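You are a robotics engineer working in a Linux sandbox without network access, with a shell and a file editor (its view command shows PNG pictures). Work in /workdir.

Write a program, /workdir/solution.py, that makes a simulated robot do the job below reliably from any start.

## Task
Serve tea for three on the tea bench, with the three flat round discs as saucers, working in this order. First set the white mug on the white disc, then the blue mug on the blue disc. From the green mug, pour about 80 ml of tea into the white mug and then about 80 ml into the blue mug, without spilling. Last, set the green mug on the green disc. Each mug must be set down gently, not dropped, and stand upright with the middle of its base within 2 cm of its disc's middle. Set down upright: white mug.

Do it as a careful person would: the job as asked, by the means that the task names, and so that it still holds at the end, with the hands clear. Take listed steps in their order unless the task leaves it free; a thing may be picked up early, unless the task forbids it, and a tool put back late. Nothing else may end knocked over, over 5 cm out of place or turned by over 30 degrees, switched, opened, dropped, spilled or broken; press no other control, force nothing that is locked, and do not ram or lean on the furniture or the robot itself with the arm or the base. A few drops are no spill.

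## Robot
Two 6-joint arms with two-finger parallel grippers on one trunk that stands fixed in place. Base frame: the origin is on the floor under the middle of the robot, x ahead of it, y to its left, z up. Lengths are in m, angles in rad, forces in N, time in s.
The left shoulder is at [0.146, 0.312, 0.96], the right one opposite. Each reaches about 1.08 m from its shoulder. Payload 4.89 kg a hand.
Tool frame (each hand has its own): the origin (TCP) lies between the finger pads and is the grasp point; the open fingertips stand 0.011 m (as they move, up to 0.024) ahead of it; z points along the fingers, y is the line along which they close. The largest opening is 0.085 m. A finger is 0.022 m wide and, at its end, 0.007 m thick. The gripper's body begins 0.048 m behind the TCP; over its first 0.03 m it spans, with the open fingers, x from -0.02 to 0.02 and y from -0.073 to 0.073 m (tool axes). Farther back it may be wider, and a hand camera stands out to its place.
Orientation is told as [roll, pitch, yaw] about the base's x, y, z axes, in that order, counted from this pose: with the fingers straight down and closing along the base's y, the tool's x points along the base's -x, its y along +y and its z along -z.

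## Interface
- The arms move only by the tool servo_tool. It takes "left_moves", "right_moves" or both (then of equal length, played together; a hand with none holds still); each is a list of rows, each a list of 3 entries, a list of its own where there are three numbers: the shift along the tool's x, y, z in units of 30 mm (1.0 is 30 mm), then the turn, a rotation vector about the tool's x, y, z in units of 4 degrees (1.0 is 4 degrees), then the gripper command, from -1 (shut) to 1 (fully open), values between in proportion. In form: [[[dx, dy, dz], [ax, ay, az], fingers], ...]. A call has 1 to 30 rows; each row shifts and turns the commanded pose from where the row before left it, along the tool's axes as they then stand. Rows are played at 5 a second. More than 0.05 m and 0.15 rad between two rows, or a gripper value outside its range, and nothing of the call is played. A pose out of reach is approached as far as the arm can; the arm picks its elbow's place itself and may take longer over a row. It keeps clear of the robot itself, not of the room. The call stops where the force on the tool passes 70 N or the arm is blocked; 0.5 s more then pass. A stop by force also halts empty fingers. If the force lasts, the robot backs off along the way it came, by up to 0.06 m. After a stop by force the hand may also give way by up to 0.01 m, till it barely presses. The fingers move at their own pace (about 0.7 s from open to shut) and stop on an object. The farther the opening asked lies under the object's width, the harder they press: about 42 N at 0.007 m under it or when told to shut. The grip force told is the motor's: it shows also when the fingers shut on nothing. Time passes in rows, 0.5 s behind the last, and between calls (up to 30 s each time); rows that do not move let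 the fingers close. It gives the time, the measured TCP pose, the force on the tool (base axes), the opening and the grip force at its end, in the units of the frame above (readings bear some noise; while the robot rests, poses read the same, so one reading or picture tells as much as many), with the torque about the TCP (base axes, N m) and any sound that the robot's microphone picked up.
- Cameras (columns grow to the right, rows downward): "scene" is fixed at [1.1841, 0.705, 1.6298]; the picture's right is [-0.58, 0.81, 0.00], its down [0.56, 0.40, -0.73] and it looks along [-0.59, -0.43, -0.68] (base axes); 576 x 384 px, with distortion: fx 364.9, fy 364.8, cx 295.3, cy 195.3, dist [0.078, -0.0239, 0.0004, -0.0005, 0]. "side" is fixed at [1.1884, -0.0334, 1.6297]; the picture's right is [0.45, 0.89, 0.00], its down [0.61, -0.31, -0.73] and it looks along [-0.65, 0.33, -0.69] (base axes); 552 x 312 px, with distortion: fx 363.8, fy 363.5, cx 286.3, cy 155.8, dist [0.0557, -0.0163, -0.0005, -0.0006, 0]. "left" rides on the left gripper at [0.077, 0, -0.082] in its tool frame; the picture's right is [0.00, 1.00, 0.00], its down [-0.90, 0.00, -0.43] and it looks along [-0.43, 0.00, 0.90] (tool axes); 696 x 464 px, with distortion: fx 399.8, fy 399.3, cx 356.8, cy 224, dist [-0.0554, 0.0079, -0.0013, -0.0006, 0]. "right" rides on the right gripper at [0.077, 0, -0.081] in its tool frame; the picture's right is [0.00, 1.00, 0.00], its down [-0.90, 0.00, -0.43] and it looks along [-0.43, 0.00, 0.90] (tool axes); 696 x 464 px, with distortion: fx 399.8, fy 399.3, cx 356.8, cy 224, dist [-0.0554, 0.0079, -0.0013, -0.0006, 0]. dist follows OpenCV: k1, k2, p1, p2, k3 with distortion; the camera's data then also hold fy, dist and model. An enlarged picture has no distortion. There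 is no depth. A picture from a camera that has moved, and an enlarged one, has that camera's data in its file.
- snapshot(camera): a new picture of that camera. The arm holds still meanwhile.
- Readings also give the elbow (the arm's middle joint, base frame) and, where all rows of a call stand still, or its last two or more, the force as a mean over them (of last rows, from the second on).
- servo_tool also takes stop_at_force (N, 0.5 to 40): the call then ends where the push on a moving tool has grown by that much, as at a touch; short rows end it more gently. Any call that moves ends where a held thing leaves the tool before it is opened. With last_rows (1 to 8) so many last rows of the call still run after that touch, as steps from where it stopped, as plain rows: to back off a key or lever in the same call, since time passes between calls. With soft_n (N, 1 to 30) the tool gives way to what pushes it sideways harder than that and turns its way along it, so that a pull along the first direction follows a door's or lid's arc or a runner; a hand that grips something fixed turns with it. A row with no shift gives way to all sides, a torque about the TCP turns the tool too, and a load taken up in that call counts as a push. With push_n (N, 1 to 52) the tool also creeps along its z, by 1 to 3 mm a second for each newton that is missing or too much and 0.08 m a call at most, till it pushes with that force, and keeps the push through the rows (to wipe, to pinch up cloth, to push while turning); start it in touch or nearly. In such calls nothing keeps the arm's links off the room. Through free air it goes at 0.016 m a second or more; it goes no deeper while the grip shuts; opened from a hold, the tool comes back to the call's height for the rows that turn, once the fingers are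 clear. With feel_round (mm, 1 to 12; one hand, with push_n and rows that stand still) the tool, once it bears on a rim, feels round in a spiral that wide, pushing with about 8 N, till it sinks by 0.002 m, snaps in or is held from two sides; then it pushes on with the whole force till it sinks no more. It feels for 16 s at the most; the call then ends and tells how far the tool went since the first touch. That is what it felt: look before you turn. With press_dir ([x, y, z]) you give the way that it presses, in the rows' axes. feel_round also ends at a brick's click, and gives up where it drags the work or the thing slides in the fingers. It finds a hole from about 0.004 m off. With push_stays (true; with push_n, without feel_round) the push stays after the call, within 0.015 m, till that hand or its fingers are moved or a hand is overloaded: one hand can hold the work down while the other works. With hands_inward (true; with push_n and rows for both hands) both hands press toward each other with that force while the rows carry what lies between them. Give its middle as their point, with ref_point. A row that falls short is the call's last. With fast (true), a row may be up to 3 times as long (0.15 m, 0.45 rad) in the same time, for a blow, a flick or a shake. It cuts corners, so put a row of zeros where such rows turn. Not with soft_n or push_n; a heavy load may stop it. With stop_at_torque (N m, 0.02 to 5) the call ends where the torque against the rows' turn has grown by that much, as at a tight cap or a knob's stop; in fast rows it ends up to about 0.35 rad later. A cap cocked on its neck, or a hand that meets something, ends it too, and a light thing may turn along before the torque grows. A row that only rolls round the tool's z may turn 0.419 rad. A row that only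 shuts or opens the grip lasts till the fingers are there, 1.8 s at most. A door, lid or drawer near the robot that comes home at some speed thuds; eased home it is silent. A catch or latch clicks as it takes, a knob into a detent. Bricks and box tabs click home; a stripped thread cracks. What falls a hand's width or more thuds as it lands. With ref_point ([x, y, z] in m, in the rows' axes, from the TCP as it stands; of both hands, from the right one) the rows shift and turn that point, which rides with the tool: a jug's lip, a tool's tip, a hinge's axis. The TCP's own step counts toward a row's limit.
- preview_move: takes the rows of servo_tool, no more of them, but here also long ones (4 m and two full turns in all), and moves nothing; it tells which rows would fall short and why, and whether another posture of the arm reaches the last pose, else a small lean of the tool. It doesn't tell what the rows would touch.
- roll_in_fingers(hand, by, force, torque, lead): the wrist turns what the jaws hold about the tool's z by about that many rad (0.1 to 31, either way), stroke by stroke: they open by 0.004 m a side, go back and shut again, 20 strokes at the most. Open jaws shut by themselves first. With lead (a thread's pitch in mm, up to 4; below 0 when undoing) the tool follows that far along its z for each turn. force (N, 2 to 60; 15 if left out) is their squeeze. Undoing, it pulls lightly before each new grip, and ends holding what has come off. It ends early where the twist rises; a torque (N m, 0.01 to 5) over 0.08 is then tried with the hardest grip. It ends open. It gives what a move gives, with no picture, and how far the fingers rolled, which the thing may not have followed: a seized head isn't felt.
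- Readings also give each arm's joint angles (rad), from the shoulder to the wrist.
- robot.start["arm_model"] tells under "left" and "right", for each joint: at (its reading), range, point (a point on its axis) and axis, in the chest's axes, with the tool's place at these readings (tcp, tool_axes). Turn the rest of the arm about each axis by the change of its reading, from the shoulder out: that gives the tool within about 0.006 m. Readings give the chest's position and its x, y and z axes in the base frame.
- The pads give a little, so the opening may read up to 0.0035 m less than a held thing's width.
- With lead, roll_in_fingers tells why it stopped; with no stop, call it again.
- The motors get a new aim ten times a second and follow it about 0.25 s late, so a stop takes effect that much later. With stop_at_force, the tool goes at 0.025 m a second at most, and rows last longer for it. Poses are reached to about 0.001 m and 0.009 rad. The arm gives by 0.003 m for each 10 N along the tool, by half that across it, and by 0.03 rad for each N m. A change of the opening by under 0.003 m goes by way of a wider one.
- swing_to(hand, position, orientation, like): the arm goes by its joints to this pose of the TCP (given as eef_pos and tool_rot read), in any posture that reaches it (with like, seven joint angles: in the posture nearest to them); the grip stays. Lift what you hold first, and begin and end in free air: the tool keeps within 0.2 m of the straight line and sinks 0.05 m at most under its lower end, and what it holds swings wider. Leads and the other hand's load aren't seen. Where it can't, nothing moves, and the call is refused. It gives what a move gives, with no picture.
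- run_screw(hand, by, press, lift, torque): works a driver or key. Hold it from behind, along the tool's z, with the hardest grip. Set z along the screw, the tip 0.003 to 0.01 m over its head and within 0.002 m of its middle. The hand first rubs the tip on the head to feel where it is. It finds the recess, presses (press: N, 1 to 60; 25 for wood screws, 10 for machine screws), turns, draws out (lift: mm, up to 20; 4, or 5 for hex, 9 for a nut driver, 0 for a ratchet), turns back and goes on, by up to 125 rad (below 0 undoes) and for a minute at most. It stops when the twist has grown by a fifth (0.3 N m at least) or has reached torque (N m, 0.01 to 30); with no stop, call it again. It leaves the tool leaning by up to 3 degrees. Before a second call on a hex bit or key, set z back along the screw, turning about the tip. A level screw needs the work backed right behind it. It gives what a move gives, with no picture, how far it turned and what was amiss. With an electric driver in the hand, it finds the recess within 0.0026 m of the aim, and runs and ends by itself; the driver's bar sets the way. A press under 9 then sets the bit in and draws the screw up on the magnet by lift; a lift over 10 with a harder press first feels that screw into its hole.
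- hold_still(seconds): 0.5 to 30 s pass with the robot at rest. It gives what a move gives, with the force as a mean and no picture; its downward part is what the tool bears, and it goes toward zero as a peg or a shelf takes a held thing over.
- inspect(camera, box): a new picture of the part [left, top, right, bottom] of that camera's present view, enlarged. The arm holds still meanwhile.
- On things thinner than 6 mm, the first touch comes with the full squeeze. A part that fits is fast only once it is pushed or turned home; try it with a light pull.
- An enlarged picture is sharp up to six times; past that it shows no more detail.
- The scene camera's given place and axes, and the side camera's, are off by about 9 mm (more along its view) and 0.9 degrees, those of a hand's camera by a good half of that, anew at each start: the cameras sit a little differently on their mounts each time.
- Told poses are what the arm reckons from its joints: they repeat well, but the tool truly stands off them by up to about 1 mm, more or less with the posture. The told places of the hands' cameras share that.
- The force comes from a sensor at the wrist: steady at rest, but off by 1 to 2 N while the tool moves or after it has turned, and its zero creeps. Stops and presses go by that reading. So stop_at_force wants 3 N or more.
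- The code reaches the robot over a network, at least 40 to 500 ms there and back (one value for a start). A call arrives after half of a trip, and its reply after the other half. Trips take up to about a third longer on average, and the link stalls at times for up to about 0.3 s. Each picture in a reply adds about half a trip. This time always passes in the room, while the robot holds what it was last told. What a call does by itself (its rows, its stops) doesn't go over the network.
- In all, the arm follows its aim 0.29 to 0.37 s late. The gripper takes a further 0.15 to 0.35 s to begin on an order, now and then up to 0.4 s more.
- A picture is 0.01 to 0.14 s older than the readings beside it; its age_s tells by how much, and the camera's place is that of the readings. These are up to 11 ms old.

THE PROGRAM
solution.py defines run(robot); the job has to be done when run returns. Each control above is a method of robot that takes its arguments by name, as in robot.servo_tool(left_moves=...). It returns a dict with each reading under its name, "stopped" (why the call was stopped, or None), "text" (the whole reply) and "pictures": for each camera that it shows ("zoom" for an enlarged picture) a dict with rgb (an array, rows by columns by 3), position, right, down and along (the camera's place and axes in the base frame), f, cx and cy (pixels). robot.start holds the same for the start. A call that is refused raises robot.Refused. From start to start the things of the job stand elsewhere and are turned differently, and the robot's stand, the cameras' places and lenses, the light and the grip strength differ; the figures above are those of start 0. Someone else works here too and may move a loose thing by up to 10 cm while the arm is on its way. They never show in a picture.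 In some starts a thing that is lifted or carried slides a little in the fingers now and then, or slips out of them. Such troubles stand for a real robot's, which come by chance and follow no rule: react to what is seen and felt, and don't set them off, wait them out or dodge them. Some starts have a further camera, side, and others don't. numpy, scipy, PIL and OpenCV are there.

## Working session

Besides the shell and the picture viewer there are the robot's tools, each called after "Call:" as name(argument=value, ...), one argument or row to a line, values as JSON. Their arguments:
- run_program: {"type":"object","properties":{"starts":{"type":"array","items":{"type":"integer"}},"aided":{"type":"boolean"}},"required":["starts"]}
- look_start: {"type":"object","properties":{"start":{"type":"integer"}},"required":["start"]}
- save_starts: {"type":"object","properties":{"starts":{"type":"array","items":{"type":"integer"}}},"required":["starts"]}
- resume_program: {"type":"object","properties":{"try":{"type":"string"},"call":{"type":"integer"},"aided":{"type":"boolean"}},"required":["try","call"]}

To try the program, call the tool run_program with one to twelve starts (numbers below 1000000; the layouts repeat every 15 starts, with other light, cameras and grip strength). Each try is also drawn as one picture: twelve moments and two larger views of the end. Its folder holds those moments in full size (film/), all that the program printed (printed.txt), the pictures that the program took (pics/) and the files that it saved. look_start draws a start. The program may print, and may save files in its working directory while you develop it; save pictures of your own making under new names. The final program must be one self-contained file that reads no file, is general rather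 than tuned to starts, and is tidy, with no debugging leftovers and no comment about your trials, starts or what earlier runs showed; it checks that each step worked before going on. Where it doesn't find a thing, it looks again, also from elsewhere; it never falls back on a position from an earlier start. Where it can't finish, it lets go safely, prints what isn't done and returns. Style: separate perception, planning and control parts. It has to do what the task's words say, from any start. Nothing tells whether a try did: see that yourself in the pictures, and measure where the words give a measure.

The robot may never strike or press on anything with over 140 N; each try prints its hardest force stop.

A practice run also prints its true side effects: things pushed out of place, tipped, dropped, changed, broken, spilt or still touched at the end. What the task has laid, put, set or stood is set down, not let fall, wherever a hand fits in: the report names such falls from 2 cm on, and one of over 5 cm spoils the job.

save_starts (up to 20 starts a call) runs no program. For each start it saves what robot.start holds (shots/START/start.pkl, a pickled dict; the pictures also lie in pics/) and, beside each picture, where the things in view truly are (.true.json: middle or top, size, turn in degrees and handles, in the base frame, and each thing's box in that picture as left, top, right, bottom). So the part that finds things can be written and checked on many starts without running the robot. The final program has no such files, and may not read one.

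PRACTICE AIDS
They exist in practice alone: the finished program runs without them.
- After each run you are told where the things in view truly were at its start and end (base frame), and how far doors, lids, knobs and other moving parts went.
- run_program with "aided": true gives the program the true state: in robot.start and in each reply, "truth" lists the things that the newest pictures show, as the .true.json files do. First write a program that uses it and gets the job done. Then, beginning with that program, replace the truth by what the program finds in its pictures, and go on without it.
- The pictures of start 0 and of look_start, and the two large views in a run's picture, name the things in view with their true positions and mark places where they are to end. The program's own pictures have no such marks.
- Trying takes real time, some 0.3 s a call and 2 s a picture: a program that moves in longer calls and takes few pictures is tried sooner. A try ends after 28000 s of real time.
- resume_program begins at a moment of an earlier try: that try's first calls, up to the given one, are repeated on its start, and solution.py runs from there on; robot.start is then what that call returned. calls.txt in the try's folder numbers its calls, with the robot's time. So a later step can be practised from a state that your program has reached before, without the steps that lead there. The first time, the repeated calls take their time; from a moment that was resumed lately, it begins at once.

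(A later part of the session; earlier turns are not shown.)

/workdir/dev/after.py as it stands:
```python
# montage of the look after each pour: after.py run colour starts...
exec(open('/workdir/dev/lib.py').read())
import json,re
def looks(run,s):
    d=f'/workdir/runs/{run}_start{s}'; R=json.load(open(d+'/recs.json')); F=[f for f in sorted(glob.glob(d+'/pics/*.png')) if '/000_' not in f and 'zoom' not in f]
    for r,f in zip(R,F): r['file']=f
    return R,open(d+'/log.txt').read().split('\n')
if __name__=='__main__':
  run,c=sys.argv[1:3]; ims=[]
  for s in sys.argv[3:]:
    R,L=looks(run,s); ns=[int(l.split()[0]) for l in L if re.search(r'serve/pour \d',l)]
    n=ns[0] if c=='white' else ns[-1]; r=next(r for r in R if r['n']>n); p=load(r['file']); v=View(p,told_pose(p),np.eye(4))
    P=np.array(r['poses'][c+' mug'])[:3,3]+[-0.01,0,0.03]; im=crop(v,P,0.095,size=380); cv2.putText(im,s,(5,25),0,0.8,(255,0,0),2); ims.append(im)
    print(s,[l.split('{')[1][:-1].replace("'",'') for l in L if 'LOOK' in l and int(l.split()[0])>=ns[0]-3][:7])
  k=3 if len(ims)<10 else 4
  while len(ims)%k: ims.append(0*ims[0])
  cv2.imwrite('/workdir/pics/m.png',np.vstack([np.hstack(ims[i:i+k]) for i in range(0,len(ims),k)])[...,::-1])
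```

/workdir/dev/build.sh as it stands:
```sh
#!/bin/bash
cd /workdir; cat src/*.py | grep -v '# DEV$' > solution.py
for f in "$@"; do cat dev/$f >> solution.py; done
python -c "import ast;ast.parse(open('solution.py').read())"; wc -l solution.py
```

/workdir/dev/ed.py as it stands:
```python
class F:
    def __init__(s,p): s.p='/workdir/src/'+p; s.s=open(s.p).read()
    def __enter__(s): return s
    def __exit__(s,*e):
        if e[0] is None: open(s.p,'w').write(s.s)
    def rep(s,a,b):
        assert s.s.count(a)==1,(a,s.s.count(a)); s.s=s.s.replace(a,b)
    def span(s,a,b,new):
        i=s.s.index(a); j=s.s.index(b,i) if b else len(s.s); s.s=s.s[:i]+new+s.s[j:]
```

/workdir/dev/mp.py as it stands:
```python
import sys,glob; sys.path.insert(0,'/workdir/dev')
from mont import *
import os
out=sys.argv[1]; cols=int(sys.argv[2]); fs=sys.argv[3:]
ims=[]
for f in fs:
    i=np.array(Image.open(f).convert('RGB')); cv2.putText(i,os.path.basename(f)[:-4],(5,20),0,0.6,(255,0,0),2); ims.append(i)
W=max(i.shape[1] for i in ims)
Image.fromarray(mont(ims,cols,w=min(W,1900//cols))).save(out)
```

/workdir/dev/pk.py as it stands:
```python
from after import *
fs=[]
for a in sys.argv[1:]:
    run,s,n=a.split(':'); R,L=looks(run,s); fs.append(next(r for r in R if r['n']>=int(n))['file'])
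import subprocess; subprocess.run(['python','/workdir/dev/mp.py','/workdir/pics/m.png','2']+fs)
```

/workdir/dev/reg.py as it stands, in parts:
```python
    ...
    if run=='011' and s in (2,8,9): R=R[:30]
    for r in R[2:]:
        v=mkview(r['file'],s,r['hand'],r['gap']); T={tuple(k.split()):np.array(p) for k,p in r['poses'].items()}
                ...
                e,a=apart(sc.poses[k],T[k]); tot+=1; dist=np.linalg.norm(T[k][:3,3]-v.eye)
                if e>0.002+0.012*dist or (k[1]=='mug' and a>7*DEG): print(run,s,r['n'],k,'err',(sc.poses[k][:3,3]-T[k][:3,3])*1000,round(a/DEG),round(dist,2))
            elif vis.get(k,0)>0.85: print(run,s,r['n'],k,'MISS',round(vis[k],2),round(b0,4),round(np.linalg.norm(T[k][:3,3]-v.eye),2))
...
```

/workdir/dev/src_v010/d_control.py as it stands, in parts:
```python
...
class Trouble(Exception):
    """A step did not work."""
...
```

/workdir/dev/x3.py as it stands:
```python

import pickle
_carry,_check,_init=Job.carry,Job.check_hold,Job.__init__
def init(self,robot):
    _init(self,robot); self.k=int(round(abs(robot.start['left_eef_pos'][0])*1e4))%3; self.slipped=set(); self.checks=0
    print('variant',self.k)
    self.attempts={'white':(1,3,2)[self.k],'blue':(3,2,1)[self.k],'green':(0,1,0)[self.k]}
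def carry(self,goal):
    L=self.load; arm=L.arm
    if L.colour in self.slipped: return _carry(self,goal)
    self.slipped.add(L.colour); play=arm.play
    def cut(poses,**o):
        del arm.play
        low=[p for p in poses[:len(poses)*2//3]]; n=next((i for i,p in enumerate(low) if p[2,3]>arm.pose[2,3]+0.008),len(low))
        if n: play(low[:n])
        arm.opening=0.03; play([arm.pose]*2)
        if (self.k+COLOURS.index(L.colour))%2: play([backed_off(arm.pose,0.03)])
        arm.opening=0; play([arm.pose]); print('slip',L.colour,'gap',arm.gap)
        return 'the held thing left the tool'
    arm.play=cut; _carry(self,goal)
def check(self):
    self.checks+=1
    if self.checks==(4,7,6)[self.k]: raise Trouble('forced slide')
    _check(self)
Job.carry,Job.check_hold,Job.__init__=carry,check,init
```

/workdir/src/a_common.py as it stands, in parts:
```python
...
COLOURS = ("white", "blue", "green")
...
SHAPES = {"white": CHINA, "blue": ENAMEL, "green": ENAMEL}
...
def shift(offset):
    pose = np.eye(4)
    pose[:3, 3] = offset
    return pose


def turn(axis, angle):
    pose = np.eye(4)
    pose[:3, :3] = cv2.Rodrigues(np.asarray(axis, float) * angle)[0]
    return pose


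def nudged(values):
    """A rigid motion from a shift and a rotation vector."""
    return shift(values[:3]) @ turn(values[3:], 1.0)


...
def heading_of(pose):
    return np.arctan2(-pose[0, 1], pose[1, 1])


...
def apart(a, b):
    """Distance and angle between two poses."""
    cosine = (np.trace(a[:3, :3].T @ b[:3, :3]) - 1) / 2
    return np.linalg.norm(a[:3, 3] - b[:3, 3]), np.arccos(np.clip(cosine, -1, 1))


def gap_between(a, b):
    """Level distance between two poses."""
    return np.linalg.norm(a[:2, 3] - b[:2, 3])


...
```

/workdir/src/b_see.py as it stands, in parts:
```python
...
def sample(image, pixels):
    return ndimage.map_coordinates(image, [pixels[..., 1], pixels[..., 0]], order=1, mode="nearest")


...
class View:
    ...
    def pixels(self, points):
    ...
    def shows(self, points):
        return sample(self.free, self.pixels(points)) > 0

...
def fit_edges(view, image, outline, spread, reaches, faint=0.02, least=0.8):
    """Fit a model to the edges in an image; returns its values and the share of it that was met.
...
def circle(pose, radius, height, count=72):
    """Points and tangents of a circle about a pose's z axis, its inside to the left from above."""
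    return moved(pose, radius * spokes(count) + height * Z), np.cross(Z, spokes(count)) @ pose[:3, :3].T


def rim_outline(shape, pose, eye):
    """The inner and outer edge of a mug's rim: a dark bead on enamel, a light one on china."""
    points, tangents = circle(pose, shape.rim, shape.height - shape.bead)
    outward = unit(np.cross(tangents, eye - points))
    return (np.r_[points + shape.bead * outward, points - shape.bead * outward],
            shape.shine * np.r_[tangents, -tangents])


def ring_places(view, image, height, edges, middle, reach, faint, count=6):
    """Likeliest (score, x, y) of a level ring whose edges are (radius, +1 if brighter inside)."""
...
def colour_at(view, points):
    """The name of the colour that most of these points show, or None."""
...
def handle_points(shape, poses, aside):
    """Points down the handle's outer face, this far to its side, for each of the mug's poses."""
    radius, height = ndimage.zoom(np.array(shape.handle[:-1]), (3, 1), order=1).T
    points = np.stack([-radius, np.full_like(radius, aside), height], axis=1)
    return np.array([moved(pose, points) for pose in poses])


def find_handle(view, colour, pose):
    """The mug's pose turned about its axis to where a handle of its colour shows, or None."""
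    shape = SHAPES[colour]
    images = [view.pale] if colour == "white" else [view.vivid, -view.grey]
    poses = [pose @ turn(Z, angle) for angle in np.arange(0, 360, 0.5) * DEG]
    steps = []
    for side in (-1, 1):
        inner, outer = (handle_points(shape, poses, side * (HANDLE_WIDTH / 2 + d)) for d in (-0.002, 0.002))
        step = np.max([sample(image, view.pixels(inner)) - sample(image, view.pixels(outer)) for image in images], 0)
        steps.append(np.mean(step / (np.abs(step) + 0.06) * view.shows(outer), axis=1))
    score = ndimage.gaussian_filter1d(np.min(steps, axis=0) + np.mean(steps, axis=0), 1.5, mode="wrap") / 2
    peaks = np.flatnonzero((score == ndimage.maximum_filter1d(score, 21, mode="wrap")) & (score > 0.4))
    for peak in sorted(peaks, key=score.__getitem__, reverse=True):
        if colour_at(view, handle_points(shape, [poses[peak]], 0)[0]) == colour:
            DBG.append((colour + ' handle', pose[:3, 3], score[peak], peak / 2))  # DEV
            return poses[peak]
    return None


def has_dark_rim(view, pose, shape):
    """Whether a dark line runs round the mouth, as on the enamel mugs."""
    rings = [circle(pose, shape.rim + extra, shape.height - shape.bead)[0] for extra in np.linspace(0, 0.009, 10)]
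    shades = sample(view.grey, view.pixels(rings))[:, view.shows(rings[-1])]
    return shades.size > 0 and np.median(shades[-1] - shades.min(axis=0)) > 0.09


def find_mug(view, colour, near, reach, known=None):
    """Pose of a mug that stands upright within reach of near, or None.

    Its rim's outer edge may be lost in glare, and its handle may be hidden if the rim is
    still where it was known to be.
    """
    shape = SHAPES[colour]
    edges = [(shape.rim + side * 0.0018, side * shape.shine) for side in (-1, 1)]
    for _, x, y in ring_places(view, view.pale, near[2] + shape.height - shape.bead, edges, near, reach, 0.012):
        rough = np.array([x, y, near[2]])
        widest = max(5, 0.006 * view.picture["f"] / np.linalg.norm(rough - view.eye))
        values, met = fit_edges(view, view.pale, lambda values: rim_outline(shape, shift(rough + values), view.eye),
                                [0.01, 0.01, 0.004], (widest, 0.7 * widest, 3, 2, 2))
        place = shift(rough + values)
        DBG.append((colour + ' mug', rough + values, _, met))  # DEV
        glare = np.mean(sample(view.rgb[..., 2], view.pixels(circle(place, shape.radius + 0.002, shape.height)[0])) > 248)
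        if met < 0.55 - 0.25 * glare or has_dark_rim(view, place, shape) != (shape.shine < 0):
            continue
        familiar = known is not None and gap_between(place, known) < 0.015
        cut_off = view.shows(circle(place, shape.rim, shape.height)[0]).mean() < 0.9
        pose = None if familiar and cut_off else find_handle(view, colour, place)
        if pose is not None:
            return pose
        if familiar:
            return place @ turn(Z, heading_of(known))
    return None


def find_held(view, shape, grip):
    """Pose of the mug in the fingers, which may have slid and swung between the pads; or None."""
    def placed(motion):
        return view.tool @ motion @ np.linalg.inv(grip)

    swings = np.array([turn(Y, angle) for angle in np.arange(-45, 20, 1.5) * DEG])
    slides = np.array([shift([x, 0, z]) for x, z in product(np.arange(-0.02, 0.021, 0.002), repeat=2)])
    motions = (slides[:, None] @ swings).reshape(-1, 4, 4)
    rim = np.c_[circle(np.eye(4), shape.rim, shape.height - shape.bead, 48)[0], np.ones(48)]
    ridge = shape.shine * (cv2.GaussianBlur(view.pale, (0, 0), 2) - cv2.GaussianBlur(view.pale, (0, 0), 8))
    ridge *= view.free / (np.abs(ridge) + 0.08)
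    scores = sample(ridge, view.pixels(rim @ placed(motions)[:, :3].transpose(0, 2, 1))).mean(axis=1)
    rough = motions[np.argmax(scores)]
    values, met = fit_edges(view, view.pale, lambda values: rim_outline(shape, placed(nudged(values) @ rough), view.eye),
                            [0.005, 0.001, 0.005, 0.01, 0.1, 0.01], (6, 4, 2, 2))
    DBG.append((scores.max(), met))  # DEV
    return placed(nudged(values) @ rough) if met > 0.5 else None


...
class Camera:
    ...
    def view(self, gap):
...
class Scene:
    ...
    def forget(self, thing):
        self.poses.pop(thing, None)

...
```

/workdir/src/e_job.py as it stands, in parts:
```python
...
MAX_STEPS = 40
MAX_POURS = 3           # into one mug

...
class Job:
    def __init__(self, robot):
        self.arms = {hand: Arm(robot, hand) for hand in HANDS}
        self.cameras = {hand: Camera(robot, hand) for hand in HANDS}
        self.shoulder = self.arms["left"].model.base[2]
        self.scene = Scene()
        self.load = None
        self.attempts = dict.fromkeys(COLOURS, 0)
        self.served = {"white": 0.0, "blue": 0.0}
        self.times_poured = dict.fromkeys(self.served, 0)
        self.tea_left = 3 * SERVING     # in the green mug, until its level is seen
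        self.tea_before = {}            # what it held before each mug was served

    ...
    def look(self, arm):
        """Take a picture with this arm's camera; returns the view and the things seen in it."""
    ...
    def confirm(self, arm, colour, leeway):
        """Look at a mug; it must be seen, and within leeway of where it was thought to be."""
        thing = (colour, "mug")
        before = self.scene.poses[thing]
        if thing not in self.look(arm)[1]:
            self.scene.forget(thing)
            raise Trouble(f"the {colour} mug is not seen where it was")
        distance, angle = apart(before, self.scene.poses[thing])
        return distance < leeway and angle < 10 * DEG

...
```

```bash
cd /workdir; cat > /tmp/e.py <<'EOF'
import sys; sys.path.insert(0,'/workdir/dev')
from ed import F
with F('b_see.py') as f:
    f.span('def find_handle(','    poses = [pose @ turn','''def find_handle(view, shape, pose):
    """The clearest handle on a mug, as (its colour, the pose turned to it); or (None, None)."""
    images = [view.pale] if shape.shine > 0 else [view.vivid, -view.grey]
''')
    f.span('        if colour_at(view, handle_points(shape, [poses[peak]], 0)[0]) == colour:','def has_dark_rim','''        colour = colour_at(view, handle_points(shape, [poses[peak]], 0)[0])
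        DBG.append((str(colour) + ' handle', pose[:3, 3], score[peak], peak / 2))  # DEV
        if SHAPES.get(colour) is shape:
            return colour, poses[peak]
    return None, None


''')
    f.span('def find_mug(','def find_held','''def fit_rim(view, shape, rough):
    """A mug's pose and the share of its rim that fits; it may lean a little, as on a disc's edge."""
    def placed(values):
        return shift(rough + shape.height * Z) @ nudged(np.pad(values, (0, 6 - len(values)))) @ shift(-shape.height * Z)

    widest = max(5, 0.006 * view.picture["f"] / np.linalg.norm(rough - view.eye))
    upright, tilted = (fit_edges(view, view.pale, lambda values: rim_outline(shape, placed(values), view.eye),
                                 spread, (widest, 0.7 * widest, 3, 2, 2))
                       for spread in ([0.01, 0.01, 0.004], [0.01, 0.01, 0.004, 0.05, 0.05]))
    values, met = tilted if tilted[1] > max(0.65, upright[1] + 0.15) else upright
    return placed(values), met


def find_mug(view, colour, near, reach, known=None):
    """Pose of a mug that stands within reach of near, or None.

    Its rim's outer edge may be lost in glare, and its handle may be hidden if the rim is
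    still where it was known to be.
    """
    shape = SHAPES[colour]
    edges = [(shape.rim + side * 0.0018, side * shape.shine) for side in (-1, 1)]
    for _, x, y in ring_places(view, view.pale, near[2] + shape.height - shape.bead, edges, near, reach, 0.012):
        place, met = fit_rim(view, shape, np.array([x, y, near[2]]))
        DBG.append((colour + ' mug', place[:3, 3], _, met))  # DEV
        around = view.pixels(circle(place, shape.radius + 0.002, shape.height)[0])
        glare = np.mean(sample(view.rgb[..., 2], around) > 248)
        if met < 0.55 - 0.25 * glare or has_dark_rim(view, place, shape) != (shape.shine < 0):
            continue
        familiar = known is not None and gap_between(place, known) < 0.015
        cut_off = view.shows(circle(place, shape.rim, shape.height)[0]).mean() < 0.9
        handle_colour, pose = (None, None) if familiar and cut_off else find_handle(view, shape, place)
        if handle_colour == colour:
            return pose
        if handle_colour is None and familiar:
            return place @ turn(Z, heading_of(known))
    return None


''')
with F('e_job.py') as f:
    f.rep("""        self.attempts = dict.fromkeys(COLOURS, 0)
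""","""        self.attempts = dict.fromkeys(COLOURS, 0)
        self.misses = []                # poses at which a close look did not find a mug
""")
    f.span('        """Look at a mug; it must be seen','        distance, angle = apart(before','''        """Look at a mug, which must be seen; tells whether it is within leeway of where it was.

        After several misses at one place, the wider views that keep finding it there are believed.
        """
        thing = (colour, "mug")
        before = self.scene.poses[thing]
        if thing not in self.look(arm)[1]:
            self.misses.append(before)
            if sum(gap_between(before, pose) < 0.015 for pose in self.misses) <= MAX_MISSES:
                self.scene.forget(thing)
                raise Trouble(f"the {colour} mug is not seen where it was")
''')
    f.rep("MAX_POURS = 3 ","MAX_MISSES = 3\nMAX_POURS = 3 ")
EOF
python /tmp/e.py; cd dev; sed -i "s/    for r in R\[2:\]:/    if run=='014' and s in (13,19): R=R[:36 if s==19 else 18]\n    for r in R[2:]:/; s/round(a\/DEG),round(dist,2))/round(a\/DEG),round(dist,2),'tilt',round(tilt_of(sc.poses[k])\/DEG))/; s/(k\[1\]=='mug' and a>7\*DEG)/(k[1]=='mug' and (a>7*DEG or tilt_of(sc.poses[k])>0.001))/" reg.py; (python reg.py 011 > /tmp/r1) & python reg.py 013 014 > /tmp/r2; wait; cat /tmp/r1 /tmp/r2 | cut -c1-110 | head -70
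```

```text
011 0 38 ('green', 'disc') err [ 2.56  2.38 -4.27] 0 0.29 tilt 0
011 0 66 ('blue', 'disc') err [-5.2   6.02  7.58] 0 0.32 tilt 0
011 1 49 ('white', 'disc') err [-3.39  5.22  2.69] 0 0.38 tilt 0
011 1 92 ('white', 'disc') err [-1.44 -5.26  6.9 ] 0 0.54 tilt 0
011 12 13 ('white', 'mug') MISS 1.0 0.7966 0.26
011 12 41 ('green', 'mug') err [ 4.06  3.65 -3.49] 1 0.41 tilt 1
011 12 41 ('blue', 'disc') err [ 0.43  1.16 -5.86] 0 0.31 tilt 0
011 12 73 ('white', 'disc') err [ 0.32 -2.35 -7.31] 0 0.33 tilt 0
011 2 23 ('green', 'mug') err [ 1.94  0.04 -0.58] 1 0.25 tilt 1
011 2 68 ('blue', 'mug') err [ 3.03 -2.12 -1.5 ] 1 0.3 tilt 1
011 3 44 ('green', 'disc') err [-2.88 -3.98  4.01] 0 0.35 tilt 0
011 3 44 ('white', 'disc') err [-3.08  3.    4.26] 0 0.32 tilt 0
011 3 81 ('green', 'mug') err [-1.21  1.24  1.25] 13 0.54 tilt 0
011 4 29 ('blue', 'mug') err [-1.4   0.29 -1.79] 4 0.22 tilt 4
011 4 32 ('green', 'mug') err [  6.01   9.05 -11.19] 0 0.34 tilt 0
011 4 71 ('blue', 'disc') err [ 1.46 -1.66 -6.47] 0 0.31 tilt 0
011 4 81 ('green', 'mug') err [ 0.49 -0.72  2.59] 9 0.54 tilt 0
011 5 29 ('blue', 'mug') MISS 1.0 0.795 0.24
011 6 37 ('white', 'disc') err [ 1.7  -3.47 -4.99] 0 0.27 tilt 0
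011 6 48 ('green', 'disc') err [-0.56  0.67  5.77] 0 0.3 tilt 0
011 6 64 ('white', 'mug') err [ 4.52 -8.5  -8.1 ] 0 0.37 tilt 0
011 6 70 ('white', 'mug') err [ 2.64 -4.68 -4.4 ] 0 0.37 tilt 0
011 9 23 ('green', 'disc') err [-5.54  1.04  3.19] 0 0.33 tilt 0
514
013 20 29 ('blue', 'mug') MISS 1.0 0.8036 0.25
013 20 64 ('white', 'disc') err [-1.11  2.67  7.76] 0 0.33 tilt 0
013 20 66 ('blue', 'disc') err [-2.88 -0.85  7.47] 0 0.32 tilt 0
013 20 66 ('green', 'disc') err [-4.56 -6.06  7.7 ] 0 0.39 tilt 0
013 20 66 ('white', 'disc') err [-2.47  5.98  7.29] 0 0.41 tilt 0
013 20 72 ('green', 'disc') err [-4.79 -6.8   7.91] 0 0.39 tilt 0
013 20 72 ('white', 'disc') err [-2.6   5.5   7.01] 0 0.41 tilt 0
013 21 11 ('white', 'mug') MISS 1.0 0.7963 0.26
013 21 47 ('green', 'disc') err [ 2.14  3.48 -4.7 ] 0 0.28 tilt 0
013 21 64 ('white', 'disc') err [ 0.64 -1.9  -6.1 ] 0 0.33 tilt 0
013 22 72 ('blue', 'disc') err [-4.76  4.83  7.32] 0 0.3 tilt 0
013 22 72 ('green', 'disc') err [-1.7  -0.3   5.73] 0 0.25 tilt 0
013 22 75 ('green', 'disc') err [-0.46 -0.07  8.69] 0 0.55 tilt 0
013 23 59 ('blue', 'disc') err [ 2.   -2.12 -7.73] 0 0.32 tilt 0
013 23 59 ('white', 'disc') err [ 1.57 -4.24 -7.18] 0 0.42 tilt 0
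013 23 77 ('white', 'disc') err [ 5.23  1.16 -7.05] 0 0.54 tilt 0
013 24 31 ('blue', 'disc') err [-1.63 -2.51  4.12] 0 0.23 tilt 0
013 24 42 ('blue', 'disc') err [-1.24  5.95  4.33] 0 0.42 tilt 0
013 24 64 ('white', 'disc') err [ 1.3  -2.57 -5.84] 0 0.34 tilt 0
013 24 64 ('green', 'disc') err [ 2.09  3.7  -5.71] 0 0.41 tilt 0
013 24 67 ('blue', 'disc') err [-2.94  3.64  6.39] 0 0.26 tilt 0
013 25 19 ('blue', 'disc') err [-3.42 -3.8   4.54] 0 0.33 tilt 0
013 25 42 ('white', 'disc') err [-2.6   4.14  4.96] 0 0.32 tilt 0
013 25 54 ('white', 'disc') err [-0.62  2.05  6.45] 0 0.35 tilt 0
013 25 64 ('green', 'disc') err [-0.63  6.25 -5.16] 0 0.45 tilt 0
013 26 35 ('blue', 'disc') err [0.21 1.11 6.5 ] 0 0.31 tilt 0
013 26 53 ('green', 'disc') err [-1.8   3.38  5.92] 0 0.25 tilt 0
013 27 13 ('white', 'mug') MISS 0.89 0.798 0.24
013 32 35 ('white', 'disc') err [-2.79  7.33  4.24] 0 0.38 tilt 0
013 32 40 ('blue', 'disc') err [-1.19  0.68  4.84] 0 0.24 tilt 0
013 32 40 ('white', 'disc') err [-3.57  8.78  5.21] 0 0.41 tilt 0
013 32 75 ('green', 'mug') err [-0.68  0.06  1.04] 13 0.53 tilt 0
014 13 29 ('white', 'mug') err [-10.46   3.52  -1.81] 6 0.29 tilt 6
014 13 32 ('white', 'mug') err [-11.16   3.77  -1.49] 7 0.32 tilt 7
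014 13 38 ('white', 'mug') err [-10.31   4.07   1.21] 6 0.61 tilt 6
014 13 42 ('white', 'mug') err [-11.08   2.9    5.44] 7 0.32 tilt 6
014 13 44 ('white', 'mug') err [-10.5    3.39   6.41] 6 0.25 tilt 6
014 13 50 ('white', 'mug') err [-11.16   4.22   4.4 ] 6 0.61 tilt 6
014 13 54 ('white', 'mug') err [-7.82  1.86  3.78] 0 0.32 tilt 0
014 13 60 ('white', 'mug') err [-15.39   5.06   8.58] 6 0.61 tilt 6
014 14 51 ('blue', 'disc') err [-2.32 -2.99  4.99] 0 0.22 tilt 0
014 18 70 ('green', 'disc') err [-1.24 -3.95  5.37] 0 0.38 tilt 0
014 18 72 ('white', 'disc') err [-1.63  3.57  4.81] 0 0.29 tilt 0
014 18 83 ('green', 'disc') err [ 3.44  4.34 -4.93] 0 0.33 tilt 0
014 18 83 ('white', 'disc') err [ 3.76 -4.38 -5.43] 0 0.34 tilt 0
014 18 113 ('blue', 'disc') err [-0.04 -5.    6.31] 0 0.37 tilt 0
```

```bash
cd /workdir; grep "^014 19" /tmp/r2 | grep mug | cut -c1-110; dev/build.sh spy.py x3.py
```

```text
014 19 125 ('blue', 'mug') MISS 1.0 0.8053 0.24
014 19 125 ('green', 'mug') MISS 1.0 0.8053 0.24
1395 solution.py
```

Call:
run_program(
  starts=[13,19,1,7,10,12,9,6],
  aided=true,
)

```text
start 13: the program ran to its end; ended at 340 s after 157 calls; force stops 0; side effects: none; picture: runs/016_start13/film.png
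truly, at the start (base frame, m): mug middle [0.941, -0.01, 0.847], turned 180.0 degrees; wear disc middle [0.77, -0.044, 0.803], turned -63.0 degrees; enamel mug middle [0.831, 0.274, 0.84], turned 180.0 degrees; wear disc middle [0.646, 0.246, 0.803], turned 33.0 degrees; enamel mug middle [0.813, 0.652, 0.84], turned 180.0 degrees; wear disc middle [0.677, 0.68, 0.803], turned -136.0 degrees
truly, at the end (base frame, m): mug middle [0.752, -0.046, 0.853], turned -180.0 degrees; wear disc middle [0.77, -0.044, 0.803], turned -63.0 degrees; enamel mug middle [0.631, 0.247, 0.846], turned 178.0 degrees; wear disc middle [0.646, 0.246, 0.803], turned 33.0 degrees; enamel mug middle [0.662, 0.679, 0.846], turned 178.0 degrees; wear disc middle [0.677, 0.68, 0.803], turned -136.0 degrees
truly, parts that move: kettle switch turns from 0 (shut) to 14 (open) degrees: 0 at the start, 0 to 0 on the way, 0 at the end; kettle lid turns from 0 (shut) to 82 (open) degrees: -0 at the start, -0 to -0 on the way, -0 at the end; microwave door turns from 0 (shut) to 100 (open) degrees: 0 at the start, 0 to 0 on the way, 0 at the end; tea things drawer slides from 0 (shut) to 429 (open) mm: 0 at the start, 0 to 0 on the way, 0 at the end; spoons drawer slides from 0 (shut) to 429 (open) mm: 0 at the start, 0 to 0 on the way, 0 at the end; tea towels drawer slides from 0 (shut) to 429 (open) mm: -0 at the start, -0 to -0 on the way, -0 at the end; lunch box lid turns from 0 (shut) to 105 (open) degrees: -0 at the start, -0 to -0 on the way, -0 at the end
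variant 1
Trying again, as the white mug has moved.
slip white gap 0.0
Trying again, as the left arm stopped: the held thing left the tool.
slip blue gap 0.0128
Trying again, as the left arm stopped: the held thing left the tool.
slip green gap 0.0
Trying again, as the left arm stopped: the held thing left the tool.
Trying again, as forced slide.
Served: the white mug holds about 84 ml.
Served: the blue mug holds about 81 ml.

start 19: the program ran to its end; ended at 272 s after 148 calls; force stops 0; side effects: none; picture: runs/016_start19/film.png
truly, at the start (base frame, m): mug middle [0.797, -0.105, 0.847], turned 180.0 degrees; wear disc middle [0.689, 0.057, 0.803], turned 9.0 degrees; enamel mug middle [1.013, 0.522, 0.84], turned -180.0 degrees; wear disc middle [0.791, 0.224, 0.803], turned 173.0 degrees; enamel mug middle [0.896, 0.689, 0.84], turned 180.0 degrees; wear disc middle [0.689, 0.601, 0.803], turned 140.0 degrees
truly, at the end (base frame, m): mug middle [0.672, 0.057, 0.853], turned 179.0 degrees; wear disc middle [0.689, 0.057, 0.803], turned 9.0 degrees; enamel mug middle [0.777, 0.228, 0.846], turned 163.0 degrees; wear disc middle [0.791, 0.224, 0.803], turned 173.0 degrees; enamel mug middle [0.675, 0.6, 0.846], turned 178.0 degrees; wear disc middle [0.689, 0.601, 0.803], turned 140.0 degrees
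truly, parts that move: kettle switch turns from 0 (shut) to 14 (open) degrees: 0 at the start, 0 to 0 on the way, 0 at the end; microwave door turns from 0 (shut) to 100 (open) degrees: 0 at the start, 0 to 0 on the way, 0 at the end; kettle lid turns from 0 (shut) to 82 (open) degrees: -0 at the start, -0 to -0 on the way, -0 at the end; tea things drawer slides from 0 (shut) to 429 (open) mm: 0 at the start, 0 to 0 on the way, 0 at the end; lunch box lid turns from 0 (shut) to 105 (open) degrees: -0 at the start, -0 to -0 on the way, -0 at the end; spoons drawer slides from 0 (shut) to 429 (open) mm: 0 at the start, 0 to 0 on the way, 0 at the end; tea towels drawer slides from 0 (shut) to 429 (open) mm: -0 at the start, -0 to -0 on the way, -0 at the end
variant 2
slip white gap 0.0147
Trying again, as the left arm stopped: the held thing left the tool.
slip blue gap 0.0
Trying again, as the left arm stopped: the held thing left the tool.
slip green gap 0.0
Trying again, as the left arm stopped: the held thing left the tool.
Trying again, as forced slide.
Served: the white mug holds about 80 ml.
Served: the blue mug holds about 80 ml.

start 1: the program ran to its end; ended at 328 s after 153 calls; force stops 0; side effects: none; picture: runs/016_start1/film.png
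truly, at the start (base frame, m): mug middle [0.824, 0.181, 0.847], turned 180.0 degrees; wear disc middle [0.711, -0.021, 0.803], turned 64.0 degrees; enamel mug middle [0.913, 0.356, 0.84], turned 180.0 degrees; wear disc middle [0.657, 0.265, 0.803], turned -173.0 degrees; enamel mug middle [0.843, 0.492, 0.84], turned 180.0 degrees; wear disc middle [0.725, 0.621, 0.803], turned -53.0 degrees
truly, at the end (base frame, m): mug middle [0.692, -0.022, 0.853], turned -180.0 degrees; wear disc middle [0.711, -0.021, 0.803], turned 64.0 degrees; enamel mug middle [0.642, 0.269, 0.846], turned 166.0 degrees; wear disc middle [0.657, 0.265, 0.803], turned -173.0 degrees; enamel mug middle [0.709, 0.621, 0.846], turned 178.0 degrees; wear disc middle [0.725, 0.621, 0.803], turned -53.0 degrees
truly, parts that move: kettle switch turns from 0 (shut) to 14 (open) degrees: 0 at the start, 0 to 0 on the way, 0 at the end; kettle lid turns from 0 (shut) to 82 (open) degrees: -0 at the start, -0 to -0 on the way, -0 at the end; spoons drawer slides from 0 (shut) to 429 (open) mm: 0 at the start, 0 to 0 on the way, 0 at the end; lunch box lid turns from 0 (shut) to 105 (open) degrees: -0 at the start, -0 to -0 on the way, -0 at the end; tea towels drawer slides from 0 (shut) to 429 (open) mm: -0 at the start, -0 to -0 on the way, -0 at the end
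variant 2
slip white gap 0.0143
Trying again, as the right arm stopped: the held thing left the tool.
slip blue gap 0.0
Trying again, as the left arm stopped: the held thing left the tool.
slip green gap 0.0127
Trying again, as the left arm stopped: the held thing left the tool.
Trying again, as forced slide.
Served: the white mug holds about 80 ml.
Served: the blue mug holds about 80 ml.

start 7: the program ran to its end; ended at 385 s after 181 calls; force stops 0; side effects: none; picture: runs/016_start7/film.png
truly, at the start (base frame, m): mug middle [0.708, 0.178, 0.847], turned 180.0 degrees; wear disc middle [0.689, 0.026, 0.803], turned 120.0 degrees; enamel mug middle [0.897, 0.475, 0.84], turned 180.0 degrees; wear disc middle [0.689, 0.375, 0.803], turned -102.0 degrees; enamel mug middle [0.832, 0.721, 0.84], turned 180.0 degrees; wear disc middle [0.703, 0.57, 0.803], turned 168.0 degrees
truly, at the end (base frame, m): mug middle [0.673, 0.026, 0.853], turned -178.0 degrees; wear disc middle [0.689, 0.026, 0.803], turned 120.0 degrees; enamel mug middle [0.675, 0.376, 0.846], turned 175.0 degrees; wear disc middle [0.689, 0.375, 0.803], turned -102.0 degrees; enamel mug middle [0.688, 0.568, 0.846], turned -179.0 degrees; wear disc middle [0.703, 0.57, 0.803], turned 168.0 degrees
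truly, parts that move: kettle switch turns from 0 (shut) to 14 (open) degrees: 0 at the start, 0 to 0 on the way, 0 at the end; kettle lid turns from 0 (shut) to 82 (open) degrees: -0 at the start, -0 to -0 on the way, -0 at the end; spoons drawer slides from 0 (shut) to 429 (open) mm: 0 at the start, 0 to 0 on the way, 0 at the end; tea towels drawer slides from 0 (shut) to 429 (open) mm: -0 at the start, -0 to -0 on the way, -0 at the end; lunch box lid turns from 0 (shut) to 105 (open) degrees: -0 at the start, -0 to -0 on the way, -0 at the end
variant 2
slip white gap 0.0157
Trying again, as the right arm stopped: the held thing left the tool.
Trying again, as the white mug is not seen in the hand.
slip blue gap 0.0
Trying again, as the left arm stopped: the held thing left the tool.
Trying again, as things stand otherwise than it seemed.
Trying again, as the blue mug has moved.
Trying again, as things stand otherwise than it seemed.
Trying again, as the blue mug has moved.
Trying again, as the left arm stopped: it fell short.
slip green gap 0.0129
Trying again, as the left arm stopped: the held thing left the tool.
Trying again, as forced slide.
Served: the white mug holds about 80 ml.
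Served: the blue mug holds about 80 ml.

start 10: the program ran to its end; ended at 359 s after 175 calls; force stops 0; side effects: none; picture: runs/016_start10/film.png
truly, at the start (base frame, m): mug middle [0.913, -0.055, 0.847], turned 180.0 degrees; wear disc middle [0.643, -0.078, 0.803], turned -38.0 degrees; enamel mug middle [0.822, 0.286, 0.84], turned 180.0 degrees; wear disc middle [0.683, 0.147, 0.803], turned 102.0 degrees; enamel mug middle [0.854, 0.425, 0.84], turned 180.0 degrees; wear disc middle [0.703, 0.478, 0.803], turned -137.0 degrees
truly, at the end (base frame, m): mug middle [0.624, -0.078, 0.853], turned 180.0 degrees; wear disc middle [0.643, -0.078, 0.803], turned -38.0 degrees; enamel mug middle [0.667, 0.148, 0.846], turned -180.0 degrees; wear disc middle [0.683, 0.147, 0.803], turned 102.0 degrees; enamel mug middle [0.688, 0.477, 0.846], turned 179.0 degrees; wear disc middle [0.703, 0.478, 0.803], turned -137.0 degrees
truly, parts that move: kettle switch turns from 0 (shut) to 14 (open) degrees: 0 at the start, 0 to 0 on the way, 0 at the end; kettle lid turns from 0 (shut) to 82 (open) degrees: -0 at the start, -0 to -0 on the way, -0 at the end; microwave door turns from 0 (shut) to 100 (open) degrees: 0 at the start, 0 to 0 on the way, 0 at the end; spoons drawer slides from 0 (shut) to 429 (open) mm: 0 at the start, 0 to 0 on the way, 0 at the end; tea towels drawer slides from 0 (shut) to 429 (open) mm: -0 at the start, -0 to -0 on the way, -0 at the end; lunch box lid turns from 0 (shut) to 105 (open) degrees: -0 at the start, -0 to -0 on the way, -0 at the end
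variant 0
Trying again, as the white mug is not seen where it was.
slip white gap 0.0144
Trying again, as the left arm stopped: the held thing left the tool.
slip blue gap 0.0
Trying again, as the right arm stopped: the held thing left the tool.
slip green gap 0.0129
Trying again, as the left arm stopped: the held thing left the tool.
Trying again, as forced slide.
Served: the white mug holds about 80 ml.
Served: the blue mug holds about 77 ml.

start 12: the program ran to its end; ended at 336 s after 170 calls; force stops 0; side effects: none; picture: runs/016_start12/film.png
truly, at the start (base frame, m): mug middle [0.872, -0.099, 0.847], turned 180.0 degrees; wear disc middle [0.657, -0.186, 0.803], turned 146.0 degrees; enamel mug middle [0.848, 0.23, 0.84], turned -180.0 degrees; wear disc middle [0.706, 0.3, 0.803], turned 51.0 degrees; enamel mug middle [0.887, 0.44, 0.84], turned 180.0 degrees; wear disc middle [0.735, 0.643, 0.803], turned -59.0 degrees
truly, at the end (base frame, m): mug middle [0.635, -0.187, 0.853], turned -180.0 degrees; wear disc middle [0.656, -0.187, 0.803], turned 146.0 degrees; enamel mug middle [0.692, 0.303, 0.846], turned 178.0 degrees; wear disc middle [0.706, 0.3, 0.803], turned 51.0 degrees; enamel mug middle [0.72, 0.642, 0.846], turned 179.0 degrees; wear disc middle [0.735, 0.643, 0.803], turned -59.0 degrees
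truly, parts that move: kettle switch turns from 0 (shut) to 14 (open) degrees: 0 at the start, 0 to 0 on the way, 0 at the end; kettle lid turns from 0 (shut) to 82 (open) degrees: -0 at the start, -0 to -0 on the way, -0 at the end; microwave door turns from 0 (shut) to 100 (open) degrees: 0 at the start, 0 to 0 on the way, 0 at the end; tea things drawer slides from 0 (shut) to 429 (open) mm: 0 at the start, 0 to 0 on the way, 0 at the end; spoons drawer slides from 0 (shut) to 429 (open) mm: 0 at the start, 0 to 0 on the way, 0 at the end; tea towels drawer slides from 0 (shut) to 429 (open) mm: -0 at the start, -0 to -0 on the way, -0 at the end; lunch box lid turns from 0 (shut) to 105 (open) degrees: -0 at the start, -0 to -0 on the way, -0 at the end
variant 2
slip white gap 0.014
Trying again, as the left arm stopped: the held thing left the tool.
slip blue gap 0.0
Trying again, as the right arm stopped: the held thing left the tool.
Trying again, as the blue mug is not seen where it was.
slip green gap 0.0129
Trying again, as the left arm stopped: the held thing left the tool.
Trying again, as forced slide.
Served: the white mug holds about 82 ml.
Served: the blue mug holds about 80 ml.

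start 9: the program ran to its end; ended at 299 s after 155 calls; force stops 0; side effects: none; picture: runs/016_start9/film.png
truly, at the start (base frame, m): mug middle [0.964, -0.057, 0.847], turned 180.0 degrees; wear disc middle [0.721, 0.127, 0.803], turned -81.0 degrees; enamel mug middle [0.824, 0.281, 0.84], turned 180.0 degrees; wear disc middle [0.778, 0.411, 0.803], turned -139.0 degrees; enamel mug middle [0.639, 0.595, 0.84], turned 180.0 degrees; wear disc middle [0.793, 0.573, 0.803], turned -145.0 degrees
truly, at the end (base frame, m): mug middle [0.704, 0.13, 0.853], turned -179.0 degrees; wear disc middle [0.721, 0.127, 0.803], turned -81.0 degrees; enamel mug middle [0.764, 0.41, 0.846], turned 178.0 degrees; wear disc middle [0.778, 0.411, 0.803], turned -138.0 degrees; enamel mug middle [0.778, 0.573, 0.846], turned 178.0 degrees; wear disc middle [0.793, 0.573, 0.803], turned -145.0 degrees
truly, parts that move: kettle switch turns from 0 (shut) to 14 (open) degrees: 0 at the start, 0 to 0 on the way, 0 at the end; kettle lid turns from 0 (shut) to 82 (open) degrees: -0 at the start, -0 to -0 on the way, -0 at the end; microwave door turns from 0 (shut) to 100 (open) degrees: 0 at the start, 0 to 0 on the way, 0 at the end; spoons drawer slides from 0 (shut) to 429 (open) mm: 0 at the start, 0 to 0 on the way, 0 at the end; tea towels drawer slides from 0 (shut) to 429 (open) mm: -0 at the start, -0 to -0 on the way, -0 at the end
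variant 1
slip white gap 0.0
Trying again, as the right arm stopped: the held thing left the tool.
Trying again, as the blue mug has moved.
slip blue gap 0.0133
Trying again, as the right arm stopped: the held thing left the tool.
slip green gap 0.0
Trying again, as the left arm stopped: the held thing left the tool.
Trying again, as forced slide.
Served: the white mug holds about 74 ml.
Served: the blue mug holds about 87 ml.

start 6: the program ran to its end; ended at 460 s after 262 calls; force stops 0; side effects: none; picture: runs/016_start6/film.png
truly, at the start (base frame, m): mug middle [0.994, -0.135, 0.847], turned 180.0 degrees; wear disc middle [0.689, -0.032, 0.803], turned 6.0 degrees; enamel mug middle [0.721, 0.152, 0.84], turned 180.0 degrees; wear disc middle [0.703, 0.261, 0.803], turned -112.0 degrees; enamel mug middle [0.809, 0.512, 0.84], turned 180.0 degrees; wear disc middle [0.674, 0.452, 0.803], turned -97.0 degrees
truly, at the end (base frame, m): mug middle [0.67, -0.033, 0.853], turned 177.0 degrees; wear disc middle [0.688, -0.033, 0.803], turned 6.0 degrees; enamel mug middle [0.686, 0.261, 0.846], turned -178.0 degrees; wear disc middle [0.703, 0.261, 0.803], turned -112.0 degrees; enamel mug middle [0.783, -0.028, 0.84], turned 146.0 degrees; wear disc middle [0.674, 0.452, 0.803], turned -97.0 degrees
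truly, parts that move: kettle switch turns from 0 (shut) to 14 (open) degrees: 0 at the start, 0 to 0 on the way, 0 at the end; kettle lid turns from 0 (shut) to 82 (open) degrees: -0 at the start, -0 to -0 on the way, -0 at the end; microwave door turns from 0 (shut) to 100 (open) degrees: 0 at the start, 0 to 0 on the way, 0 at the end; microwave turntable turns from 0 (shut) to 90 (open) degrees: 0 at the start, 0 to 0 on the way, 0 at the end; tea things drawer slides from 0 (shut) to 429 (open) mm: 0 at the start, 0 to 0 on the way, 0 at the end; spoons drawer slides from 0 (shut) to 429 (open) mm: 0 at the start, 0 to 0 on the way, 0 at the end; tea towels drawer slides from 0 (shut) to 429 (open) mm: -0 at the start, -0 to -0 on the way, -0 at the end; lunch box lid turns from 0 (shut) to 105 (open) degrees: -0 at the start, -0 to -0 on the way, -0 at the end
ite mug is not seen where it was.
slip white gap 0.0
Trying again, as the right arm stopped: the held thing left the tool.
slip blue gap 0.0132
Trying again, as the right arm stopped: the held thing left the tool.
slip green gap 0.0
Trying again, as the left arm stopped: the held thing left the tool.
Trying again, as the white mug is not seen where it was.
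Trying again, as no hand can get at the green mug's handle.
Trying again, as no hand can get at the green mug's handle.
Trying again, as no hand can get at the green mug's handle.
Trying again, as no hand can get at the green mug's handle.
Trying again, as no hand can get at the green mug's handle.
Trying again, as no hand can get at the green mug's handle.
Trying again, as no hand can get at the green mug's handle.
Trying again, as no hand can get at the green mug's handle.
Trying again, as no hand can get at the green mug's handle.
Trying again, as no hand can get at the green mug's handle.
Trying again, as no hand can get at the green mug's handle.
Trying again, as no hand can get at the green mug's handle.
Trying again, as no hand can get at the green mug's handle.
Trying again, as no hand can get at the green mug's handle.
Trying again, as no hand can get at the green mug's handle.
Trying again, as no hand can get at the green mug's handle.
Trying again, as no hand can get at the green mug's handle.
Trying again, as no hand can get at the green mug's handle.
Trying again, as no hand can get at the green mug's handle.
Trying again, as no hand can get at the green mug's handle.
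Trying again, as no hand can get at the green mug's handle.
Trying again, as no hand can get at the green mug's handle.
Trying again, as no hand can get at the green mug's handle.
Trying again, as no hand can get at the green mug's handle.
Trying again, as no hand can get at the green mug's handle.
Trying again, as no hand can get at the green mug's handle.
Trying again, as no hand can get at the green mug's handle.
Trying again, as no hand can get at the green mug's handle.
Trying again, as no hand can get at the green mug's handle.
Trying again, as no hand can get at the green mug's handle.
Trying again, as no hand can get at the green mug's handle.
Trying again, as no hand can get at the green mug's handle.
Trying again, as no hand can get at the green mug's handle.
Not done: pour into the blue mug.
Not done: set the green mug on its disc.
Served: the white mug holds about 80 ml.
Not as asked: the blue mug holds about 0 ml.
```

```bash
cd /workdir; awk '/serve\/pour\/follow/{p=1} p' runs/016_start6/log.txt | grep -v truth| cut -c1-150 | sed -n 2,17p; echo; grep -v "HELD" runs/016_start7/log.txt | awk '/cut/{p=1} p' | grep -E "LOOK|truth" | cut -c1-110 | sed -n 1,48p
```

```text
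116 249.9   LOOK bench 0.7996 {}
116 249.9   HELD green [ 1.   0.  -0.1] [-0.1 -0.5 -0. ] tea 0
117 256.6 left serve/pour 23 [0.6902, 0.0545, 1.0066] gap 0.0128 36.1 [0.2, 0.8, -2.4] 
119 261.2 left serve/follow 8 [0.8041, 0.0321, 1.0032] gap 0.0128 35.5 [-0.5, 0.4, -2.5] 
120 261.2   LOOK bench 0.7996 {'green': 120.4}
120 261.2   HELD green [ 1.5  0.  -1.2] [-0.1 -1.7 -0. ] tea 120.4
121 267.6 left free_hand/bring_over/carry/carry/follow 22 [0.7447, -0.0014, 0.8924] gap 0.0128 35.9 [0.6, 0.5, -3.2] 
122 267.6   LOOK bench 0.7996 {'green': 143.1}
122 267.6   HELD green [0.8 0.  0.1] [ 0.  -0.3  0. ] tea 143.1
123 270.4 left free_hand/set_down/follow 4 [0.745, -0.001, 0.8914] gap 0.0128 35.9 [0.9, 0.4, 0.7] 
124 271.9 left free_hand/set_down/feel_to 10 [0.745, -0.0009, 0.8914] gap 0.0128 35.1 [-0.6, 0.3, -1.6] stopped in row 3 (left hand): the force on the
125 273.4 left free_hand/set_down/feel_to 10 [0.745, -0.0011, 0.8914] gap 0.0128 35.9 [0.3, 0.3, -1.7] stopped in row 3 (left hand): the force on the 
126 274.9 left free_hand/set_down/feel_to 10 [0.7452, -0.0009, 0.8911] gap 0.0128 35.7 [-0.3, -0.3, -1.7] stopped in row 3 (left hand): the force on t
127 276.6 left free_hand/set_down/release/open_to 1 [0.7468, -0.0, 0.897] gap 0.0473 0.1 [4.5, 2.8, 8.5] 
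128 278.7 left free_hand/set_down/release/follow 5 [0.7271, 0.011, 0.9362] gap 0.0477 0.0 [0.5, -0.2, -0.7] 
129 278.7   LOOK bench 0.7999 gm[796 -36 800] {'green': 142.2}

19 45.5       truth mug [0.686, 0.085, 0.868] -179.0 1
20 47.3       truth mug [0.684, 0.084, 0.853] -166.0 9
21 49.2       truth mug [0.684, 0.083, 0.853] -179.0 3
22 51.2       truth mug [0.709, 0.116, 0.851] 179.0 6
25 55.3       truth mug [0.71, 0.117, 0.85] 180.0 4
26 57.0       truth mug [0.711, 0.119, 0.848] 180.0 1
30 62.8   LOOK bench 0.8008 bd[691 374 807] wd[691  27 806] wm[731 120 801] {}
33 68.7   LOOK bench 0.8011 bd[691 374 807] wd[691  27 807] wm[731 120 801] {}
35 71.8   LOOK bench 0.8008 bd[690 374 807] wd[691  26 806] wm[731 120 801] {}
38 80.3       truth mug [0.711, 0.12, 0.867] 178.0 0
39 80.3   LOOK bench 0.8009 wd[691  26 806] {}
40 83.6       truth mug [0.673, 0.026, 0.866] -179.0 1
41 83.6   LOOK bench 0.8009 {}
43 88.8       truth mug [0.673, 0.026, 0.854] -179.0 0
46 92.8   LOOK bench 0.8014 wd[690  27 807] wm[693  28 808] {}
50 104.2   LOOK bench 0.8012 bm[912 474 801] {}
52 107.2   LOOK bench 0.8011 bm[912 474 801] {}
55 115.9       truth enamel mug [0.898, 0.474, 0.859] 179.0 0
56 115.9   LOOK bench 0.8011 {}
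57 119.8       truth enamel mug [0.749, 0.408, 0.86] 177.0 0
58 121.7       truth enamel mug [0.751, 0.408, 0.844] -176.0 5
63 128.9   LOOK bench 0.8012 bd[689 375 806] bm[764 407 803] gd[704 569 806] {}
67 139.3   LOOK bench 0.8007 bd[690 375 806] bm[770 410 799] gd[704 569 806] {}
71 149.9   LOOK bench 0.8012 bd[689 375 806] bm[764 407 803] gd[704 569 806] {}
73 153.1   LOOK bench 0.8012 bd[689 375 806] bm[764 407 803] gd[703 568 807] {}
77 164.2   LOOK bench 0.8008 bd[689 375 806] bm[769 410 800] gd[704 569 805] {}
81 174.6   LOOK bench 0.8012 bd[690 375 806] bm[764 407 803] gd[704 569 806] {}
83 177.6   LOOK bench 0.8012 bd[689 375 806] bm[763 407 803] gd[703 568 807] {}
87 188.0   LOOK bench 0.8012 bd[689 374 806] bm[764 408 803] gd[703 568 807] {}
92 200.2   LOOK bench 0.8011 bd[690 375 806] bm[764 408 803] gd[704 569 806] {}
94 203.2   LOOK bench 0.8011 bd[689 375 806] bm[763 407 803] gd[704 569 806] {}
97 211.2       truth enamel mug [0.751, 0.408, 0.862] -179.0 5
98 211.2   LOOK bench 0.8011 bd[689 375 805] gd[703 567 807] {}
99 214.4       truth enamel mug [0.674, 0.376, 0.86] 176.0 0
100 214.4   LOOK bench 0.8009 gd[703 568 806] {}
102 219.5       truth enamel mug [0.674, 0.376, 0.846] 175.0 0
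102 219.5       truth enamel mug [0.832, 0.721, 0.84] 180.0 0
105 223.3   LOOK bench 0.8006 bd[689 375 806] bm[690 374 806] gd[703 568 806] {}
108 230.6   LOOK bench 0.8006 gm[847 721 801] {'green': 217.8}
110 233.6   LOOK bench 0.8006 gm[847 721 801] {'green': 220.7}
113 241.6       truth enamel mug [0.833, 0.72, 0.858] -180.0 0
114 241.6   LOOK bench 0.8006 {'green': 220.7}
115 246.0       truth enamel mug [0.876, 0.486, 0.859] 167.0 1
116 247.9       truth enamel mug [0.867, 0.487, 0.84] 169.0 0
118 251.8       truth enamel mug [0.867, 0.481, 0.84] -178.0 0
119 251.8   LOOK bench 0.8006 {'green': 219.7}
120 254.7       truth enamel mug [0.868, 0.479, 0.849] -178.0 12
121 256.2       truth enamel mug [0.675, 0.376, 0.846] 175.0 0
```

```bash
cd /workdir; awk '/serve\/take\/open_to/{p=1} p' runs/016_start6/log.txt | grep -E "LOOK|truth|HELD" | cut -c1-120 | awk '$1>105 && $1<130' | head -24;  cd dev; python pk.py 016:6:114 016:6:120 016:6:122 016:6:129
```

```text
106 226.9   LOOK bench 0.8 bd[704 260 805] bm[702 261 806] gm[802 144 800] wd[690 -31 806] {'green': 219.7}
108 230.0   LOOK bench 0.7999 bd[704 260 806] gm[803 144 800] wd[690 -31 806] {'green': 221.7}
111 238.3       truth enamel mug [0.789, 0.151, 0.859] 152.0 0
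112 238.3   LOOK bench 0.7999 {'green': 220.7}
112 238.3   HELD green [ 1.2  0.  -0.3] [ 0.  -0.9  0. ] tea 220.7
113 244.9       truth enamel mug [0.807, -0.02, 0.971] 89.0 1
114 244.9   LOOK bench 0.7996 wm[687 -32 803] {'green': 222.6}
114 244.9   HELD green [1.  0.  0.1] [ 0.  -0.6  0. ] tea 222.6
115 249.9       truth enamel mug [0.689, 0.039, 0.974] 88.0 27
116 249.9       truth enamel mug [0.686, 0.261, 0.846] -178.0 0
116 249.9   LOOK bench 0.7996 {}
116 249.9   HELD green [ 1.   0.  -0.1] [-0.1 -0.5 -0. ] tea 0
117 256.6       truth enamel mug [0.689, 0.003, 0.974] 88.0 1
119 261.2       truth enamel mug [0.803, -0.02, 0.971] 89.0 0
120 261.2   LOOK bench 0.7996 {'green': 120.4}
120 261.2   HELD green [ 1.5  0.  -1.2] [-0.1 -1.7 -0. ] tea 120.4
121 267.6       truth enamel mug [0.786, -0.031, 0.859] 145.0 2
122 267.6   LOOK bench 0.7996 {'green': 143.1}
122 267.6   HELD green [0.8 0.  0.1] [ 0.  -0.3  0. ] tea 143.1
123 270.4       truth enamel mug [0.788, -0.031, 0.859] 145.0 1
127 276.6       truth mug [0.666, -0.037, 0.855] 178.0 8
127 276.6       truth enamel mug [0.783, -0.028, 0.84] 146.0 0
128 278.7       truth mug [0.67, -0.033, 0.853] 177.0 0
129 278.7   LOOK bench 0.7999 gm[796 -36 800] {'green': 142.2}
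```

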